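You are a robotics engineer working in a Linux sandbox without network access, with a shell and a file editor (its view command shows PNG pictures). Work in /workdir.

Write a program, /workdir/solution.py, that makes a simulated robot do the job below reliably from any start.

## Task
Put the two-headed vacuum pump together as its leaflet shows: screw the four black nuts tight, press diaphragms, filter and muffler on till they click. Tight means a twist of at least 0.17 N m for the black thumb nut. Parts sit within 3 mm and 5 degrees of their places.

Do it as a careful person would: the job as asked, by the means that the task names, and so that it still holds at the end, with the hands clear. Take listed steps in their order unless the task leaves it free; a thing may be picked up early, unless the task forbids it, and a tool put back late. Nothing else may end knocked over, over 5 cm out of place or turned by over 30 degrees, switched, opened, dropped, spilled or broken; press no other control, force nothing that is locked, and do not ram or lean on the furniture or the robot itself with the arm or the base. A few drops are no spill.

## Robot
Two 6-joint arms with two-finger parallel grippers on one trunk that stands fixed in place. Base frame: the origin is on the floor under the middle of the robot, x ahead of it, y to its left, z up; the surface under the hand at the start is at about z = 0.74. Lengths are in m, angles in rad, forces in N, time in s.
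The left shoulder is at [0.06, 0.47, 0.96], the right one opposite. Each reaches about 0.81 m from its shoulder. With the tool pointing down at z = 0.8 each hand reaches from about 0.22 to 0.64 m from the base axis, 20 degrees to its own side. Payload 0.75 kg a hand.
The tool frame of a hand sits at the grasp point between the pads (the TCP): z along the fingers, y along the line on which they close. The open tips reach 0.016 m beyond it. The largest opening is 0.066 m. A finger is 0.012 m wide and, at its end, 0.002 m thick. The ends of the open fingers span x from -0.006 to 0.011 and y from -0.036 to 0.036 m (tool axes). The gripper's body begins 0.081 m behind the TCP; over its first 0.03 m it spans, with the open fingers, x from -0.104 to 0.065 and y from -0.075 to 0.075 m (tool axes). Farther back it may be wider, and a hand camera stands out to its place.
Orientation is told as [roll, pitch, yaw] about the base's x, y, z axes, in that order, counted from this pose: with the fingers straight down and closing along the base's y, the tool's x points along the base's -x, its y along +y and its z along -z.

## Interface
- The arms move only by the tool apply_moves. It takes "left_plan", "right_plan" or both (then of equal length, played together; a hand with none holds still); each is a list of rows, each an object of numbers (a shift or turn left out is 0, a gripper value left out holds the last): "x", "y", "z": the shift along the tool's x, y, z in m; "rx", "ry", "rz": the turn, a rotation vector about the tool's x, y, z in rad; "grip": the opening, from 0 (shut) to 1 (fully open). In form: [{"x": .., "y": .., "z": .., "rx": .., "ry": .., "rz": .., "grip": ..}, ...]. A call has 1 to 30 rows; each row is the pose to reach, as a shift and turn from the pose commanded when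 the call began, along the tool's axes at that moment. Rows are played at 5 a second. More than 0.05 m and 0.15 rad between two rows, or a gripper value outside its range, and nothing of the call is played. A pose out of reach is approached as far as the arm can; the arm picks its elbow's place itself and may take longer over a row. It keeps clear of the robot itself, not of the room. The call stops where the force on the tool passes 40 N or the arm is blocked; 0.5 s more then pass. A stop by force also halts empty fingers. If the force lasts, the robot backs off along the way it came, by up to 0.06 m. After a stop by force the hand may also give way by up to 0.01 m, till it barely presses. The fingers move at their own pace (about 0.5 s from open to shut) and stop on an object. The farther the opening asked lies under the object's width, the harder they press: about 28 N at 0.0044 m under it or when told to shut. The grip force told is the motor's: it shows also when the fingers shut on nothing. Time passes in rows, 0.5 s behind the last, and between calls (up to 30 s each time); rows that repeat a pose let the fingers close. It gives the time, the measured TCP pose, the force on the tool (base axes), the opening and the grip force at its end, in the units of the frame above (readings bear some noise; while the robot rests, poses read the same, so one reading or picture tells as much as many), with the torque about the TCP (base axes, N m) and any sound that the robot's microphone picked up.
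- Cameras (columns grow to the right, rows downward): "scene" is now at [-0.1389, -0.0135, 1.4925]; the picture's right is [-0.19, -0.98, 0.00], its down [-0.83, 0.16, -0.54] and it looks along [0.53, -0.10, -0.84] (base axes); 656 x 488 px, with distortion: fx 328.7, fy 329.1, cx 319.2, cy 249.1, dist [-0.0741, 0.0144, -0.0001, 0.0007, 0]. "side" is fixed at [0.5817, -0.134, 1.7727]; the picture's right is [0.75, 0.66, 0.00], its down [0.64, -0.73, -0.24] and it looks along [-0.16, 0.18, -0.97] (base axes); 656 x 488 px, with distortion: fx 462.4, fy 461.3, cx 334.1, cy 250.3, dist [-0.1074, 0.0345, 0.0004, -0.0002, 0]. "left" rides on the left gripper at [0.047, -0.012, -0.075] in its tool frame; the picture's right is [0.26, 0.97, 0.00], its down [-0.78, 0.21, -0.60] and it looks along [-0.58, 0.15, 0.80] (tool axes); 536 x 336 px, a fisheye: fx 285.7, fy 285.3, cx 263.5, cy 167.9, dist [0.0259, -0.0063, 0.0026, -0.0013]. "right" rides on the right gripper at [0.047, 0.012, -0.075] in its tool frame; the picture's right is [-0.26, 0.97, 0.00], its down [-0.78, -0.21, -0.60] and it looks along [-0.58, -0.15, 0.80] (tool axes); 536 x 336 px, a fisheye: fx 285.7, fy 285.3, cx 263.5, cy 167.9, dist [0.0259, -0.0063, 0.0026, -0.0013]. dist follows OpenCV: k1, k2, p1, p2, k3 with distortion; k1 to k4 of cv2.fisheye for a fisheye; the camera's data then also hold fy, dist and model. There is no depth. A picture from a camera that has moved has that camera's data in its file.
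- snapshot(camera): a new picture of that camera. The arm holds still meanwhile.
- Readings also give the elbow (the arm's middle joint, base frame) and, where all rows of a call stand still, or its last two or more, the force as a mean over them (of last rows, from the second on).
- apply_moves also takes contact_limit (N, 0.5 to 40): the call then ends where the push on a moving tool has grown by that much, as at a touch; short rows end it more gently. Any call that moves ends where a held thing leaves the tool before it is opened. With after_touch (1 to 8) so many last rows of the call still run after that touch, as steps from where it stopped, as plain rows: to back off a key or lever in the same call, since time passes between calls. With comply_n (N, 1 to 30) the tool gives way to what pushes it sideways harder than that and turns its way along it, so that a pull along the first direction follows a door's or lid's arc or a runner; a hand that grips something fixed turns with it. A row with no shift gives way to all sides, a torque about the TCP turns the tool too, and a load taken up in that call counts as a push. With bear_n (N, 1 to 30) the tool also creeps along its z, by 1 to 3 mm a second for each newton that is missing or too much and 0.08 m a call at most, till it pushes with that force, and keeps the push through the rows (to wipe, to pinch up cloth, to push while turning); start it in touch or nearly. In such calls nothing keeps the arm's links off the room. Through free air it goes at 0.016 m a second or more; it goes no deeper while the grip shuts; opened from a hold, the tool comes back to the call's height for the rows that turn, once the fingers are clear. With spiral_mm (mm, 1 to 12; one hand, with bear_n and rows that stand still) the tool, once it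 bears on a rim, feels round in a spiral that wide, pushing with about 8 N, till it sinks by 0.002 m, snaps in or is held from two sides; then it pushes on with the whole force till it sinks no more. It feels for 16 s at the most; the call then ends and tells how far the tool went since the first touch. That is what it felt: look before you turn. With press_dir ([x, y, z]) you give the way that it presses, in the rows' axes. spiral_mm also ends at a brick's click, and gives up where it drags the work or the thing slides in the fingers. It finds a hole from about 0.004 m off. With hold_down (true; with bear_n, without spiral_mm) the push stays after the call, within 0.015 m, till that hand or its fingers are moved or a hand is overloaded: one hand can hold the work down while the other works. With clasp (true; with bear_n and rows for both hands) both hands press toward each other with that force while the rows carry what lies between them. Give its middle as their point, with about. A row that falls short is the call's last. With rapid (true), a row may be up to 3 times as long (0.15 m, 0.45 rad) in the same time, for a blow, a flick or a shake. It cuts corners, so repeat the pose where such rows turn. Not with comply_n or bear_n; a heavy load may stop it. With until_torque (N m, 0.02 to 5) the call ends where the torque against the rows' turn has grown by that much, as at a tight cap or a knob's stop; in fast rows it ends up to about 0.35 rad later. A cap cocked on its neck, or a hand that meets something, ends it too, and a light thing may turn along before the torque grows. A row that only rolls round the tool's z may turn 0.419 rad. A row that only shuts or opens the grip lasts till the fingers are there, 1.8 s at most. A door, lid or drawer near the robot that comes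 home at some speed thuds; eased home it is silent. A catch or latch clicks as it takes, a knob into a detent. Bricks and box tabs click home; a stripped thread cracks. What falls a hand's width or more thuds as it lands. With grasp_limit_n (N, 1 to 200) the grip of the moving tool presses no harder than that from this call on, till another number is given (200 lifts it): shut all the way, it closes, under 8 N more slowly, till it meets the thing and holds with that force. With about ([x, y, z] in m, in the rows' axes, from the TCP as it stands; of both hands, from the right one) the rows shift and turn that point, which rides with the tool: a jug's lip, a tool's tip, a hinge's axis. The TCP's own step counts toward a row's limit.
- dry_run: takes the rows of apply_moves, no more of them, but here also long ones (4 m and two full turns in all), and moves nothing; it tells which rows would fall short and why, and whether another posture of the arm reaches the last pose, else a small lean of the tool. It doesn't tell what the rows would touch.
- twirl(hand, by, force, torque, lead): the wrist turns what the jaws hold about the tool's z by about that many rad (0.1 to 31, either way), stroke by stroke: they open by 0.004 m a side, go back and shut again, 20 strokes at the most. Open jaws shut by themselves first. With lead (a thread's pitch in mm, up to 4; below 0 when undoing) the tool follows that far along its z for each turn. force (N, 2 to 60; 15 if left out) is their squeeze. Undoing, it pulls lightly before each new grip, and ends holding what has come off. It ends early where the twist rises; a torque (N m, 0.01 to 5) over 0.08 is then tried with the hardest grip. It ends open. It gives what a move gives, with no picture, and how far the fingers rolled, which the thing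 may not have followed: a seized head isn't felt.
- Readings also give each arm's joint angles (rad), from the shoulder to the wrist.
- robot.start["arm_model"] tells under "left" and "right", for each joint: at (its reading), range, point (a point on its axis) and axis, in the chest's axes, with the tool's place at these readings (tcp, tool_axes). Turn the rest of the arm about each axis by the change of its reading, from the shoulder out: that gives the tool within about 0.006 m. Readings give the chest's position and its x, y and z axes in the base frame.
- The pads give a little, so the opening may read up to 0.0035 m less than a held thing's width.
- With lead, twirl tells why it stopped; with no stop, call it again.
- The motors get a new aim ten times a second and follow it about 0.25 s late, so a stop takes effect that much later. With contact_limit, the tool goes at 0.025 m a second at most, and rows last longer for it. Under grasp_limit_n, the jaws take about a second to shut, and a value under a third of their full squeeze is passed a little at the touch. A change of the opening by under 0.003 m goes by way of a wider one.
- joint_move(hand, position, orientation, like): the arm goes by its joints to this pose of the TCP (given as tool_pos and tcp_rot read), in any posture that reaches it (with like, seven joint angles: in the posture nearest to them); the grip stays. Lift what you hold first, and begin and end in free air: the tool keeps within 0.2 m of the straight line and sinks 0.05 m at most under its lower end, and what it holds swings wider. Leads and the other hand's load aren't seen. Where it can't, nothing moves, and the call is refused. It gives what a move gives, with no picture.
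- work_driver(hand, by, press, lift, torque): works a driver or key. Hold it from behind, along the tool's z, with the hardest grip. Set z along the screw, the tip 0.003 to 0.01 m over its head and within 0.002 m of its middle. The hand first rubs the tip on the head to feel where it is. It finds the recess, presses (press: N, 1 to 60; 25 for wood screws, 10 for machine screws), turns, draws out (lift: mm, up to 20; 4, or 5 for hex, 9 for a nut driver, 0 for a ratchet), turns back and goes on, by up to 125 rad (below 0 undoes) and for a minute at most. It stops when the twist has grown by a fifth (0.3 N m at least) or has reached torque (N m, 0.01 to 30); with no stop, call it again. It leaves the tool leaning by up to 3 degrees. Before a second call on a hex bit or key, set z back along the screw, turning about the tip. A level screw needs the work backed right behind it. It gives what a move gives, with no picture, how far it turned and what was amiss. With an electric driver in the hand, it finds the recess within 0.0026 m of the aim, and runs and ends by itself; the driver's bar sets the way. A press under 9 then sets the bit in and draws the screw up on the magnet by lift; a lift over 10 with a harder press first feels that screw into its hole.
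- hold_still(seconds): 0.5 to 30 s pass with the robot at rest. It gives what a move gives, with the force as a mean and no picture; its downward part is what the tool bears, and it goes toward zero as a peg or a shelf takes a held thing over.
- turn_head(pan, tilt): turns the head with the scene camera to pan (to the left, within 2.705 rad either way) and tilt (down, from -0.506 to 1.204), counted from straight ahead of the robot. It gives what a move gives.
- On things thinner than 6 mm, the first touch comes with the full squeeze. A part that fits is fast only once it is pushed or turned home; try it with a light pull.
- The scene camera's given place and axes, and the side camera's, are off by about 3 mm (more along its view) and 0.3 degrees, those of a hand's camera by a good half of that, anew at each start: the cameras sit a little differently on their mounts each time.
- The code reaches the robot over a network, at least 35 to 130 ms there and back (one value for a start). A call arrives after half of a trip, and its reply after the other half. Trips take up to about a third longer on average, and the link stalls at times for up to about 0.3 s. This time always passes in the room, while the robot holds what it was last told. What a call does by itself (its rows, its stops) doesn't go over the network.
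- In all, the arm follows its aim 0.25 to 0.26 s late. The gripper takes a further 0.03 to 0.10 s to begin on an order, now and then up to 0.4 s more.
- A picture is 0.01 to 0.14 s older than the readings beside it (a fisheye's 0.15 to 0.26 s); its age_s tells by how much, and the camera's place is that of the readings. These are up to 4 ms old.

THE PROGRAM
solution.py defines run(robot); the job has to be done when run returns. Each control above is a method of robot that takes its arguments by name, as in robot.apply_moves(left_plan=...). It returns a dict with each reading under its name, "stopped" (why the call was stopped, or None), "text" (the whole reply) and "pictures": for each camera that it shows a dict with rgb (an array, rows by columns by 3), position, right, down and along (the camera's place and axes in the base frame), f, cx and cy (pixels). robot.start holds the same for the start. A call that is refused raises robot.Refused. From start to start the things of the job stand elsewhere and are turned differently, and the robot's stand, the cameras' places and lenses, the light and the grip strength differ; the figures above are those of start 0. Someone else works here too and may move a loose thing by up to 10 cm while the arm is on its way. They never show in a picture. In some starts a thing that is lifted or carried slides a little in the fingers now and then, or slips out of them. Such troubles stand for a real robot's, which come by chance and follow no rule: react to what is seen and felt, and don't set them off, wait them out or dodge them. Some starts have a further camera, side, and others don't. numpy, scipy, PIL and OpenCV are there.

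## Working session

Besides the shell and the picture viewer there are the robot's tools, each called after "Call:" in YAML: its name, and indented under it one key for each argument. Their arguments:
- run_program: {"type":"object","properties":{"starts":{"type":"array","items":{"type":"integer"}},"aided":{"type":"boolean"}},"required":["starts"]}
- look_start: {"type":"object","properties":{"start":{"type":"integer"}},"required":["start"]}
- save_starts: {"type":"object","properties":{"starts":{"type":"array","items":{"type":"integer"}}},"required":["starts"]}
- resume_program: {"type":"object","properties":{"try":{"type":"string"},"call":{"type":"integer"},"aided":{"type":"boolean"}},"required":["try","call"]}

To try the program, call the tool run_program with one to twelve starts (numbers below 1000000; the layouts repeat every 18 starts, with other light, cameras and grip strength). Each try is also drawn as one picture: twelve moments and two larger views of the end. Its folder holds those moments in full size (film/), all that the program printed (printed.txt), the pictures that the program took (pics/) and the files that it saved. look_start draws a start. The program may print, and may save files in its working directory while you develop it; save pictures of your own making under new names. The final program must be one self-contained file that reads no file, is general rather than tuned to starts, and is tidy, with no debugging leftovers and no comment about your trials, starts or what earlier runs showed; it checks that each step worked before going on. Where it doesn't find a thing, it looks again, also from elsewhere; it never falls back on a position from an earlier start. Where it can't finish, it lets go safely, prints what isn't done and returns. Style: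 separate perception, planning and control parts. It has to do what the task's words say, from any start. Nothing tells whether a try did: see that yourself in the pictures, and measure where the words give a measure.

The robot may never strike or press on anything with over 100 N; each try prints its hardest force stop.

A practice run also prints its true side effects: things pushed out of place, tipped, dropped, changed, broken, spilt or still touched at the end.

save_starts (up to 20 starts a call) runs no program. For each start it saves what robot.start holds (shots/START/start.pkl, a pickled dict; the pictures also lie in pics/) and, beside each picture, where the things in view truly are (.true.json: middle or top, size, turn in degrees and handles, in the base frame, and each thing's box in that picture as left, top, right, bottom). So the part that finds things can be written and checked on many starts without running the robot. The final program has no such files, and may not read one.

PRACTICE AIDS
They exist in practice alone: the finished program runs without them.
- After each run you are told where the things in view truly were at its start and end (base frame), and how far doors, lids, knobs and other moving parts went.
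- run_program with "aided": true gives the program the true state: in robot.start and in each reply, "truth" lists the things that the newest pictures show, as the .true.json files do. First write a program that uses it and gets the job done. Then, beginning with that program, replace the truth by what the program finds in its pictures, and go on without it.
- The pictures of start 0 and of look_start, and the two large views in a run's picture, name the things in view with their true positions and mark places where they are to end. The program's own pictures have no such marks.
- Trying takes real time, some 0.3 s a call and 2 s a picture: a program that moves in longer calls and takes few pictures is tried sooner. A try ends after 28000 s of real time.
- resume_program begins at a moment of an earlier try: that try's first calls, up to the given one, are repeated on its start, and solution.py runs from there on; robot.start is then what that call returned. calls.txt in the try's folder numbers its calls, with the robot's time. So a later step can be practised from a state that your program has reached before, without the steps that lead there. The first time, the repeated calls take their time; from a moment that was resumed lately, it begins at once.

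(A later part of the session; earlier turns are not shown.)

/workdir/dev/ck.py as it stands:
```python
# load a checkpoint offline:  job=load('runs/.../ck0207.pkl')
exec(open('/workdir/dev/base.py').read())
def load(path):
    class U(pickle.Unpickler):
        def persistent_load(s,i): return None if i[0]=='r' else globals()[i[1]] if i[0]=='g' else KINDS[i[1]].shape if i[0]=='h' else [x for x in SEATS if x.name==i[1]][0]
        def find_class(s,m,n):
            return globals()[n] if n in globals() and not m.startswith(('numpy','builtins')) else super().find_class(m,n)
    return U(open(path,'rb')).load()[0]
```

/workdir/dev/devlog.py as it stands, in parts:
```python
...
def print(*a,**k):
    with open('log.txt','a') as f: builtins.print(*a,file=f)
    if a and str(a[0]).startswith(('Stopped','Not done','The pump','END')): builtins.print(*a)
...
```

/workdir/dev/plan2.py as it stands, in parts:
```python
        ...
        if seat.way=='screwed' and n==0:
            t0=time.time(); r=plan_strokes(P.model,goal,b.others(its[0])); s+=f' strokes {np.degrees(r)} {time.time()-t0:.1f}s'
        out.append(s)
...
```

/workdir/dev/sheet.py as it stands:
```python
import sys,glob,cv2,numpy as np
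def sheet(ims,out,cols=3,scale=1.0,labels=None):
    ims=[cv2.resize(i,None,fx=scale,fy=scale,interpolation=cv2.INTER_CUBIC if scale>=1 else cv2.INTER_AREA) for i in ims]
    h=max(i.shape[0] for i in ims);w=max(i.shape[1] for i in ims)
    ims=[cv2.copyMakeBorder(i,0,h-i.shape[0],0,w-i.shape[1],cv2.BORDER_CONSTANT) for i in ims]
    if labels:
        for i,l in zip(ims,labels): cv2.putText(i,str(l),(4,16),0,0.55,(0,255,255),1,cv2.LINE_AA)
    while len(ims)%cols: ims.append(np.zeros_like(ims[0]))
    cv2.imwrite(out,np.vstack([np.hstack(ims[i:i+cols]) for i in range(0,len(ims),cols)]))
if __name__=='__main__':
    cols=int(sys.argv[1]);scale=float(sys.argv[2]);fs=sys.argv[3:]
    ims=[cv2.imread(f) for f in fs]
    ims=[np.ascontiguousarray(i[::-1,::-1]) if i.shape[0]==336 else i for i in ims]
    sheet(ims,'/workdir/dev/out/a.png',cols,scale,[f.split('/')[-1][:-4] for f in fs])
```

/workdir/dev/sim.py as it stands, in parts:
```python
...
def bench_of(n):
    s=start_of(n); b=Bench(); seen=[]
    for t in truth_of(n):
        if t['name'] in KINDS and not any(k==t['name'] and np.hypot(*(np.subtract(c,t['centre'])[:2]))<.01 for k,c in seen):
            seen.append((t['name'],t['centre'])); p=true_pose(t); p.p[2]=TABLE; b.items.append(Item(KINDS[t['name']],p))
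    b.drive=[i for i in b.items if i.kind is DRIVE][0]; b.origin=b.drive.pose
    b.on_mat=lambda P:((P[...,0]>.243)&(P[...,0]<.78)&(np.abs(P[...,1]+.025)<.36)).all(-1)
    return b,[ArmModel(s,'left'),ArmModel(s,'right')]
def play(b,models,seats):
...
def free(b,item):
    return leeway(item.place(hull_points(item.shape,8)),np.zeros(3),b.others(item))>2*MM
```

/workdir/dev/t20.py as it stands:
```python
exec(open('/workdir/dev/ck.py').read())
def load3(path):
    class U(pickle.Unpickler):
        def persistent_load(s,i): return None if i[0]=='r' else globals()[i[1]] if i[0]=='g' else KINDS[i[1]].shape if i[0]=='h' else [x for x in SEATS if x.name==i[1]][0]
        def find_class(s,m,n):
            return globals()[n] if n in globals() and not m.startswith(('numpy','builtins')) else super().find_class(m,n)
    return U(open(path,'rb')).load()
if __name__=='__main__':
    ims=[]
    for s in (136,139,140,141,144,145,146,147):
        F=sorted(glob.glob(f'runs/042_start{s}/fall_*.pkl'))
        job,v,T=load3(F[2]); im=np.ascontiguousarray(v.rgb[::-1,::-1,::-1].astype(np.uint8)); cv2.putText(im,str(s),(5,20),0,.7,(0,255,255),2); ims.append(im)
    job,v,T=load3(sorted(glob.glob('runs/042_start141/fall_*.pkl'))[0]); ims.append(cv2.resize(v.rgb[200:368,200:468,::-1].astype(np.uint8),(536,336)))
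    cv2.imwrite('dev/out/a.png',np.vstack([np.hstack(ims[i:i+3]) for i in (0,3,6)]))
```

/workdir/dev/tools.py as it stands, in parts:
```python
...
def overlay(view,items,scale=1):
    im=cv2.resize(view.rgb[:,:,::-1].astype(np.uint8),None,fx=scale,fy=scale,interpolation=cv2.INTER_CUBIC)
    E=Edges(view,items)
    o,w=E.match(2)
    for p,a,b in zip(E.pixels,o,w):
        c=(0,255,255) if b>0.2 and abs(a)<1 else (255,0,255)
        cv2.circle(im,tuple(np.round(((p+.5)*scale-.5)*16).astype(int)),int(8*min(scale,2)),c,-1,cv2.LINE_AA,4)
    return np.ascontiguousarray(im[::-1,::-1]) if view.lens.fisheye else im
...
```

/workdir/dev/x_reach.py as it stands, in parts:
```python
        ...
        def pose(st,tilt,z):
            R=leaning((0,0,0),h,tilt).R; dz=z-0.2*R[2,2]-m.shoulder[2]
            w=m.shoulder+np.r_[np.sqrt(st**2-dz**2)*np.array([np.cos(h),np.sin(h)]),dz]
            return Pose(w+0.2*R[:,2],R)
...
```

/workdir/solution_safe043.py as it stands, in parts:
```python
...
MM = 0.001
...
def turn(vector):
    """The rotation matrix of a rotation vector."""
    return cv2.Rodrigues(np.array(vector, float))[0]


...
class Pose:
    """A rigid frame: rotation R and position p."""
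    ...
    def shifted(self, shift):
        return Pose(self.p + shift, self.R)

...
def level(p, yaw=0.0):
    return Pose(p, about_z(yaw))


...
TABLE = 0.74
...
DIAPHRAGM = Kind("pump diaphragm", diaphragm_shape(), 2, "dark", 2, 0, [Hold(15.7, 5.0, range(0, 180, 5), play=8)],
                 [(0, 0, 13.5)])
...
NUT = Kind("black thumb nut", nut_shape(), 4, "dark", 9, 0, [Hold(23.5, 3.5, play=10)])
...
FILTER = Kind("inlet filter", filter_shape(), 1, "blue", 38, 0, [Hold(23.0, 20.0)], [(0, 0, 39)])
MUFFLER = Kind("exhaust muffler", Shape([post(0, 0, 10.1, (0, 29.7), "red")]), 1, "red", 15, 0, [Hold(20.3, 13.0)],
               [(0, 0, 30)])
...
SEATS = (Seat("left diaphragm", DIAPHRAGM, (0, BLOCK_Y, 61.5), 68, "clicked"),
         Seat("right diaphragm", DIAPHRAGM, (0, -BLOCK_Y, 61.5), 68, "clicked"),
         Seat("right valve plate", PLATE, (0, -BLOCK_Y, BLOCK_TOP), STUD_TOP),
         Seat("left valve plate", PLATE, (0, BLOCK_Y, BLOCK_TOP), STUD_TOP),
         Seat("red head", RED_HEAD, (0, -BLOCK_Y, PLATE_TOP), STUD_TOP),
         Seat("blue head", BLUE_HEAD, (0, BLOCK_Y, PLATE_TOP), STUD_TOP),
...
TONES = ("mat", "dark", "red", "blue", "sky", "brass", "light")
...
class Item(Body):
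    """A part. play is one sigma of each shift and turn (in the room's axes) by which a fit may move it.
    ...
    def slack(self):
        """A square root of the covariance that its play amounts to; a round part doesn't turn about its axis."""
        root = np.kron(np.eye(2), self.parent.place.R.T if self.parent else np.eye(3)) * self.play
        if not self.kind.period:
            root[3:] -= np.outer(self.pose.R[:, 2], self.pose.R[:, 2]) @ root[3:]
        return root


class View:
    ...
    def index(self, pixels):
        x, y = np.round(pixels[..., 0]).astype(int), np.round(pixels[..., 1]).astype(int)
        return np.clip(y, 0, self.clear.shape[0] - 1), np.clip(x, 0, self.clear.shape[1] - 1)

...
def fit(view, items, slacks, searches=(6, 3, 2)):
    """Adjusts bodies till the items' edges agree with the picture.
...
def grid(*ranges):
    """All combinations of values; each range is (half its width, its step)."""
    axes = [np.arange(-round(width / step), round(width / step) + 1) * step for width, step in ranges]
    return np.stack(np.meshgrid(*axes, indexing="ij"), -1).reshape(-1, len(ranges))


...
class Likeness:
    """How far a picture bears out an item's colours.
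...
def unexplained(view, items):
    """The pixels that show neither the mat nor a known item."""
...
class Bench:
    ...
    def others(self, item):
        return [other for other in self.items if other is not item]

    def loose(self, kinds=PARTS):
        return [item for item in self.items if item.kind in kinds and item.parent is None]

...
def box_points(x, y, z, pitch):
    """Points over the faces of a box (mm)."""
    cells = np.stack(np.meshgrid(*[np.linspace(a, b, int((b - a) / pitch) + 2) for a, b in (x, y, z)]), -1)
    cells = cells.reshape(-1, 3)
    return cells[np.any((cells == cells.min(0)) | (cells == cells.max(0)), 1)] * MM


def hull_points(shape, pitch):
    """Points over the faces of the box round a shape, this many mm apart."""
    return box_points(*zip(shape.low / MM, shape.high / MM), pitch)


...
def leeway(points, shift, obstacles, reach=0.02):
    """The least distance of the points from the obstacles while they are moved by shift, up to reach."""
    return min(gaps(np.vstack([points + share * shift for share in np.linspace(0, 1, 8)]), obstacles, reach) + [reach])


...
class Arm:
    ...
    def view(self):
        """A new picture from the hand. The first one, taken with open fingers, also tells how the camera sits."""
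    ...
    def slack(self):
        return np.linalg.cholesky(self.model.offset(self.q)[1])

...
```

```bash
cd /workdir; cat > dev/t21.py <<'E'
# offline: any part moved by 4-10 cm at the moment of its fetch
exec(open('/workdir/dev/sim.py').read())
from multiprocessing import Pool
import copy
def layout(n):
    b,models=bench_of(n); out=[]; rng=np.random.default_rng(n+100*int(sys.argv[1]))
    for si,seat in enumerate(SEATS):
        place=b.drive.pose(seat.pose.p*[1,3,1])
        parts=sorted(b.loose([seat.kind]),key=lambda i:np.linalg.norm(i.place.p-place))
        if not parts: continue
        it=parts[0]; state={i:dict(vars(i)) for i in b.items}
        for k in range(3 if seat.kind in (FILTER,MUFFLER) else 1 if seat.kind is NUT else 2):
            p0=it.pose
            for _ in range(200):
                h=rng.uniform(0,2*np.pi); d=rng.uniform(.045,.1)*np.array([np.cos(h),np.sin(h),0]); it.pose=p0.shifted(d)
                pts=p0(hull_points(it.shape,8))
                if free(b,it) and leeway(pts+.2*d,.8*d,b.others(it))>0 and it.pose.p[0]>.27: break
            where=(it.pose.p[:2]*1e3).round(); t0=time.time()
            s=play(b,models,[seat] if seat.kind is not DIAPHRAGM else SEATS[si:2])
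            print(n,seat.name,(p0.p[:2]*1e3).round(),where,*s,f'{time.time()-t0:.0f}s',flush=True)
            for i,v in state.items(): vars(i).update(v)
        play(b,models,[seat])
if __name__=='__main__':
    with Pool(2) as P: list(P.imap(layout,range(18)))
E
export OMP_NUM_THREADS=1 OPENBLAS_NUM_THREADS=1; timeout 570 python3 dev/t21.py 0 > dev/out/t21.txt 2>&1; wc -l dev/out/t21.txt; grep -E "FAIL|LOOP|RAKE|SHIFT|Error" dev/out/t21.txt
```

```text
201 dev/out/t21.txt
0 left diaphragm [668. 145.] [629. 100.] diapL8 SHIFT[-30.  15.] diapR16 15s
0 left diaphragm [668. 145.] [712. 157.] diapL18 SHIFT[-30.  15.] diapR16 22s
0 exhaust muffler [664. 228.] [761. 216.] SHIFT[ -5. -40.] FAIL exhaust muffler 2s
3 left diaphragm [661. 103.] [685.  30.] RAKE-pipeL26[656. 148.] diapL8 diapR6 12s
4 left diaphragm [669. 166.] [737. 140.] RAKE-pipeL17[679. 199.] diapL7 diapR8 7s
5 left diaphragm [628. 142.] [658.  58.] SHIFT[-20. -10.] relay-diapL32 diapL6 diapR3 18s
7 left diaphragm [665. 137.] [755. 140.] RAKE-pipeL22[726. 278.] diapL10 diapR6 4s
8 left diaphragm [633. 100.] [678.  51.] RAKE-pipeL15[635. 110.] diapL8 diapR7 8s
7 inlet filter [ 757. -264.] [ 834. -274.] SHIFT[-20.  35.] FAIL inlet filter 1s
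```

```bash
cd /workdir; export OMP_NUM_THREADS=1 OPENBLAS_NUM_THREADS=1; cat dev/ck.py dev/tools.py dev/base.py; grep -h FELL runs/042_start*/log.txt | cut -c1-300; ls runs/042_start*/fall_*
```

```text
# load a checkpoint offline:  job=load('runs/.../ck0207.pkl')
exec(open('/workdir/dev/base.py').read())
def load(path):
    class U(pickle.Unpickler):
        def persistent_load(s,i): return None if i[0]=='r' else globals()[i[1]] if i[0]=='g' else KINDS[i[1]].shape if i[0]=='h' else [x for x in SEATS if x.name==i[1]][0]
        def find_class(s,m,n):
            return globals()[n] if n in globals() and not m.startswith(('numpy','builtins')) else super().find_class(m,n)
    return U(open(path,'rb')).load()[0]
import glob,pickle,sys,json,time,os
sys.path.insert(0,'/workdir/dev')
from sheet import sheet
np.set_printoptions(precision=2,suppress=True,linewidth=190)
def overlay(view,items,scale=1):
    im=cv2.resize(view.rgb[:,:,::-1].astype(np.uint8),None,fx=scale,fy=scale,interpolation=cv2.INTER_CUBIC)
    E=Edges(view,items)
    o,w=E.match(2)
    for p,a,b in zip(E.pixels,o,w):
        c=(0,255,255) if b>0.2 and abs(a)<1 else (255,0,255)
        cv2.circle(im,tuple(np.round(((p+.5)*scale-.5)*16).astype(int)),int(8*min(scale,2)),c,-1,cv2.LINE_AA,4)
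    return np.ascontiguousarray(im[::-1,::-1]) if view.lens.fisheye else im
KINDS={k.name:k for k in (DRIVE,PLATE,BLUE_HEAD,RED_HEAD,PIPE,DIAPHRAGM,NUT,FILTER,MUFFLER)}
def true_pose(t): return level([t['centre'][0],t['centre'][1],t['foot_top_z'][0]],np.radians(t['yaw']+90))
def mm6(v): return np.r_[v[:3]*1e3,np.degrees(v[3:])].round(1)
def start_of(n): return pickle.load(open(f'/workdir/shots/{n}/start.pkl','rb'))
def truth_of(n):
    T={}
    for f in glob.glob(f'/workdir/shots/{n}/pics/*.true.json'):
        for t in json.load(open(f))['things']: T[t['name'],tuple(t['centre'])]=t
    return list(T.values())
import glob,pickle,sys,json,time,os
sys.path.insert(0,'/workdir/dev')
for _f in sorted(glob.glob('/workdir/src/*.py')): exec(compile(open(_f).read(),_f,'exec'))
exec(compile(open('/workdir/dev/tools.py').read(),'tools.py','exec'))
FELL valve plate BAD [('valve plate', [0.534, -0.106, 0.832], -88.0, 54, [0.806, 0.857])]
FELL valve plate fine []
FELL valve plate BAD [('valve plate', [0.54, -0.095, 0.811], -90.0, 0, [0.806, 0.816])]
FELL valve plate BAD [('pump diaphragm', [0.54, 0.045, 0.808], -138.0, 0, [0.801, 0.816]), ('pump diaphragm', [0.54, -0.095, 0.808], -38.0, 0, [0.801, 0.816])]
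FELL valve plate BAD [('valve plate', [0.536, -0.147, 0.749], -89.0, 8, [0.74, 0.758])]
FELL valve plate fine []
FELL valve plate fine []
FELL valve plate BAD [('valve plate', [0.529, 0.013, 0.814], -80.0, 14, [0.797, 0.831])]
FELL red pump head fine []
FELL red pump head BAD [('red pump head', [0.446, -0.01, 0.75], 111.0, 171, [0.732, 0.769]), ('link pipe', [0.321, -0.029, 0.748], -19.0, 90, [0.74, 0.757])]
FELL valve plate fine []
FELL blue pump head fine []
FELL valve plate fine []
FELL valve plate BAD [('valve plate', [0.406, 0.006, 0.76], -79.0, 17, [0.74, 0.781])]
FELL valve plate fine []
FELL valve plate fine []
FELL valve plate fine []
FELL valve plate fine []
FELL red pump head BAD [('red pump head', [0.476, 0.152, 0.761], -75.0, 10, [0.74, 0.783]), ('black thumb nut', [0.434, 0.147, 0.749], -86.0, 10, [0.739, 0.759])]
FELL valve plate BAD [('valve plate', [0.537, -0.182, 0.745], 95.0, 180, [0.74, 0.75]), ('pump diaphragm', [0.54, -0.095, 0.808], -120.0, 0, [0.801, 0.816])]
FELL valve plate BAD [('valve plate', [0.55, -0.156, 0.749], -83.0, 7, [0.74, 0.758]), ('pump diaphragm', [0.54, -0.095, 0.808], -97.0, 0, [0.801, 0.816])]
runs/042_start136/fall_0112_head.pkl
runs/042_start136/fall_0115_r.pkl
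runs/042_start136/fall_0118_r.pkl
runs/042_start136/fall_0122_l.pkl
runs/042_start136/fall_0125_l.pkl
runs/042_start137/fall_0162_head.pkl
runs/042_start137/fall_0165_r.pkl
runs/042_start137/fall_0168_r.pkl
runs/042_start137/fall_0172_l.pkl
runs/042_start137/fall_0175_l.pkl
runs/042_start138/fall_0102_head.pkl
runs/042_start138/fall_0105_l.pkl
runs/042_start138/fall_0108_l.pkl
runs/042_start138/fall_0112_r.pkl
runs/042_start138/fall_0115_r.pkl
runs/042_start139/fall_0120_head.pkl
runs/042_start139/fall_0123_r.pkl
runs/042_start139/fall_0126_r.pkl
runs/042_start139/fall_0131_l.pkl
runs/042_start139/fall_0134_l.pkl
runs/042_start140/fall_0192_head.pkl
runs/042_start140/fall_0195_l.pkl
runs/042_start140/fall_0198_l.pkl
runs/042_start140/fall_0202_r.pkl
runs/042_start140/fall_0205_r.pkl
runs/042_start141/fall_0199_head.pkl
runs/042_start141/fall_0202_r.pkl
runs/042_start141/fall_0205_r.pkl
runs/042_start141/fall_0210_l.pkl
runs/042_start141/fall_0213_l.pkl
runs/042_start144/fall_0181_head.pkl
runs/042_start144/fall_0184_l.pkl
runs/042_start144/fall_0187_l.pkl
runs/042_start144/fall_0192_r.pkl
runs/042_start144/fall_0195_r.pkl
runs/042_start145/fall_0285_head.pkl
runs/042_start145/fall_0288_l.pkl
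runs/042_start145/fall_0291_l.pkl
runs/042_start145/fall_0296_r.pkl
runs/042_start145/fall_0299_r.pkl
runs/042_start146/fall_0100_head.pkl
runs/042_start146/fall_0103_r.pkl
runs/042_start146/fall_0106_r.pkl
runs/042_start146/fall_0111_l.pkl
runs/042_start146/fall_0114_l.pkl
runs/042_start147/fall_0099_head.pkl
runs/042_start147/fall_0102_r.pkl
runs/042_start147/fall_0105_r.pkl
runs/042_start147/fall_0110_l.pkl
runs/042_start147/fall_0113_l.pkl
```

```bash
cd /workdir; export OMP_NUM_THREADS=1 OPENBLAS_NUM_THREADS=1; cat > dev/t22.py <<'E'
__name__='x'; exec(open('/workdir/dev/t20.py').read())
SLANTS=[turn([*v,0]) for v in grid((1.0,0.25),(1.0,0.25)) if np.hypot(*v)<1.05]
TOSSED=np.array([15*MM]*3+[0.15]*3)
def askew(view,kind,strange):
    mask=cv2.morphologyEx((strange&(view.tones==TONES.index(kind.tone))).astype(np.uint8),cv2.MORPH_CLOSE,np.ones((9,9)))
    mask=cv2.morphologyEx(mask,cv2.MORPH_OPEN,np.ones((5,5)))
    size=(kind.shape.high-kind.shape.low)
    corners=box_points(*zip(kind.shape.low/MM,kind.shape.high/MM),1000)
    poses=[]
    for contour in sorted(cv2.findContours(mask,cv2.RETR_EXTERNAL,cv2.CHAIN_APPROX_SIMPLE)[0],key=cv2.contourArea)[-2:]:
        if cv2.contourArea(contour)<600: continue
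        rays=view.rays(contour[:,0])
        for R in SLANTS:
            local=rays@R
            if local[:,2].max()<-0.2:
                middle,sides,angle=cv2.minAreaRect((local[:,:2]/-local[:,2:]).astype(np.float32))
                depth=1.04*size[0]/max(sides)
                if not .45<min(sides)/max(sides)<.75: continue
                for extra in ((0,np.pi) if kind.period>np.pi else (0,)):
                    pose=Pose(view.eye,R)@level([middle[0]*depth,middle[1]*depth,-depth-5*MM],np.radians(angle+90*(sides[1]>sides[0]))+extra)
                    if -0.03<pose(corners)[:,2].min()-TABLE<.11: poses.append(pose)
    return poses
def detect6(view,kind,poses,items,T):
    C=[]
    for pose in poses:
        it=Item(kind,pose,TOSSED); close=[o for o in items if np.linalg.norm(o.place.p-pose.p)<0.2]
        if Likeness(view,it,close).merit<.45: continue
        for s in ((10,6,3),(4,2,2)): fit(view,close+[it],{it:it.slack()},s)
        like=Likeness(view,it,close); C.append((like.merit+it.support,it,like))
    C.sort(key=lambda c:-c[0]); return C
ims=[]
for s in map(int,sys.argv[1:]):
    for f in sorted(glob.glob(f'runs/042_start{s}/fall_*_[lr].pkl')):
        job,v,T=load3(f); kind=job.plan.item.kind; t0=time.time()
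        bad=[t for t in T if t['name']==kind.name and 3<t['tilt']]
        known=[i for i in job.bench.items if not(i.kind is kind and i.parent is None and bad and np.hypot(*(i.place.p[:2]-bad[0]['centre'][:2]))<.04)]
        P=askew(v,kind,unexplained(v,known)); C=detect6(v,kind,P,known,T)
        print(f[9:],len(known)-len(job.bench.items),len(P),len(C),f'{time.time()-t0:.1f}s',[(t['centre'],t['yaw']+90,t['tilt']) for t in bad])
        for m,it,like in C[:3]: print('    ',f'{m:.2f} sup {it.support:.2f} seen {like.seen:.2f} in {like.inside:.2f} ar {like.around:.2f}',(it.place(it.shape.middle)*1e3).round(),round(np.degrees(it.place.yaw)),round(np.degrees(it.place.lean)))
        ims.append(overlay(v,known+[c[1] for c in C[:1]]))
cv2.imwrite('dev/out/a.png',np.vstack([np.hstack(ims[i:i+4]) for i in range(0,len(ims),4)]))
E
python3 dev/t22.py 136 139 140 144 145
```

```text
start136/fall_0115_r.pkl 0 3 3 0.2s [([0.534, -0.106, 0.832], 2.0, 54)]
     0.95 sup 0.33 seen 0.88 in 0.88 ar 0.71 [598. -87. 810.] 11 42
     0.95 sup 0.40 seen 0.85 in 0.89 ar 0.62 [606. -82. 803.] -170 44
     0.82 sup 0.28 seen 0.73 in 0.73 ar 0.74 [625. -57. 785.] 45 21
start136/fall_0118_r.pkl 0 3 2 0.2s [([0.534, -0.106, 0.832], 2.0, 54)]
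     1.11 sup 0.61 seen 1.00 in 0.98 ar 0.51 [661. -63. 756.] 5 65
     0.92 sup 0.26 seen 0.64 in 0.70 ar 0.96 [623. -61. 773.] 46 14
start136/fall_0122_l.pkl 0 0 0 0.0s [([0.534, -0.106, 0.832], 2.0, 54)]
start136/fall_0125_l.pkl 0 0 0 0.0s [([0.534, -0.106, 0.832], 2.0, 54)]
start139/fall_0123_r.pkl -1 5 4 0.3s [([0.536, -0.147, 0.749], 1.0, 8)]
     1.83 sup 0.86 seen 0.92 in 0.97 ar 0.99 [ 536. -147.  749.] 0 7
     1.83 sup 0.86 seen 0.92 in 0.97 ar 0.99 [ 537. -147.  749.] 0 7
     1.83 sup 0.86 seen 0.92 in 0.97 ar 0.99 [ 537. -147.  749.] 0 7
start139/fall_0126_r.pkl -1 14 14 1.1s [([0.536, -0.147, 0.749], 1.0, 8)]
     1.98 sup 1.00 seen 0.77 in 0.99 ar 0.99 [ 537. -147.  749.] -180 7
     1.98 sup 1.00 seen 0.77 in 0.99 ar 0.99 [ 537. -147.  749.] 0 7
     1.98 sup 1.00 seen 0.77 in 0.99 ar 0.99 [ 537. -147.  749.] -180 7
start139/fall_0131_l.pkl -1 0 0 0.0s [([0.536, -0.147, 0.749], 1.0, 8)]
start139/fall_0134_l.pkl -1 1 0 0.0s [([0.536, -0.147, 0.749], 1.0, 8)]
start140/fall_0195_l.pkl 0 12 10 0.2s [([0.529, 0.013, 0.814], 10.0, 14)]
     1.48 sup 0.66 seen 0.59 in 0.97 ar 0.85 [755. 134. 753.] 98 54
     1.40 sup 0.60 seen 0.68 in 0.89 ar 0.90 [726. 142. 776.] 112 62
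     1.30 sup 0.63 seen 0.62 in 0.76 ar 0.88 [647. 143. 838.] 122 73
start140/fall_0198_l.pkl 0 0 0 0.0s [([0.529, 0.013, 0.814], 10.0, 14)]
start140/fall_0202_r.pkl 0 0 0 0.0s [([0.529, 0.013, 0.814], 10.0, 14)]
start140/fall_0205_r.pkl 0 4 3 0.2s [([0.529, 0.013, 0.814], 10.0, 14)]
     1.21 sup 0.52 seen 0.60 in 0.80 ar 0.87 [592. -84. 887.] 68 41
     0.96 sup 0.44 seen 0.73 in 0.79 ar 0.67 [610. -86. 872.] 72 77
     0.90 sup 0.42 seen 0.74 in 0.77 ar 0.63 [622. -89. 862.] 76 68
start144/fall_0184_l.pkl 0 0 0 0.0s [([0.406, 0.006, 0.76], 11.0, 17)]
start144/fall_0187_l.pkl 0 0 0 0.0s [([0.406, 0.006, 0.76], 11.0, 17)]
start144/fall_0192_r.pkl 0 9 9 0.8s [([0.406, 0.006, 0.76], 11.0, 17)]
     1.88 sup 0.94 seen 0.90 in 0.98 ar 0.95 [406.  12. 760.] 10 18
     1.88 sup 0.94 seen 0.90 in 0.98 ar 0.95 [406.  12. 761.] 10 18
     1.88 sup 0.94 seen 0.90 in 0.98 ar 0.95 [406.  12. 761.] 10 18
start144/fall_0195_r.pkl 0 21 16 1.5s [([0.406, 0.006, 0.76], 11.0, 17)]
     1.91 sup 0.99 seen 0.85 in 0.99 ar 0.93 [406.  12. 760.] 10 17
     1.91 sup 0.99 seen 0.85 in 0.99 ar 0.93 [406.  12. 760.] 10 18
     1.91 sup 0.99 seen 0.85 in 0.99 ar 0.93 [406.  12. 760.] 10 18
start145/fall_0288_l.pkl -1 38 38 2.0s [([0.476, 0.152, 0.761], 15.0, 10)]
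     1.91 sup 0.95 seen 1.00 in 0.96 ar 1.00 [477. 156. 762.] 16 10
     1.91 sup 0.95 seen 1.00 in 0.96 ar 1.00 [477. 156. 762.] 16 10
     1.91 sup 0.95 seen 1.00 in 0.96 ar 1.00 [477. 156. 762.] 16 10
start145/fall_0291_l.pkl -1 48 48 2.5s [([0.476, 0.152, 0.761], 15.0, 10)]
     1.80 sup 0.84 seen 0.93 in 0.96 ar 1.00 [477. 156. 762.] 16 10
     1.80 sup 0.84 seen 0.93 in 0.96 ar 1.00 [477. 156. 762.] 16 10
     1.79 sup 0.83 seen 0.93 in 0.96 ar 1.00 [477. 156. 762.] 16 10
start145/fall_0296_r.pkl -1 28 28 1.7s [([0.476, 0.152, 0.761], 15.0, 10)]
     1.89 sup 0.94 seen 1.00 in 0.95 ar 1.00 [477. 156. 761.] 16 10
     1.89 sup 0.94 seen 1.00 in 0.95 ar 1.00 [477. 156. 761.] 16 10
     1.67 sup 0.72 seen 1.00 in 0.94 ar 1.00 [478. 156. 760.] -165 10
start145/fall_0299_r.pkl -1 10 10 0.6s [([0.476, 0.152, 0.761], 15.0, 10)]
     1.36 sup 0.49 seen 0.52 in 0.87 ar 1.00 [487. 153. 764.] 23 21
     1.34 sup 0.47 seen 0.51 in 0.87 ar 1.00 [488. 153. 764.] -156 22
     1.20 sup 0.42 seen 0.72 in 0.82 ar 0.95 [500. 153. 763.] 30 32
```

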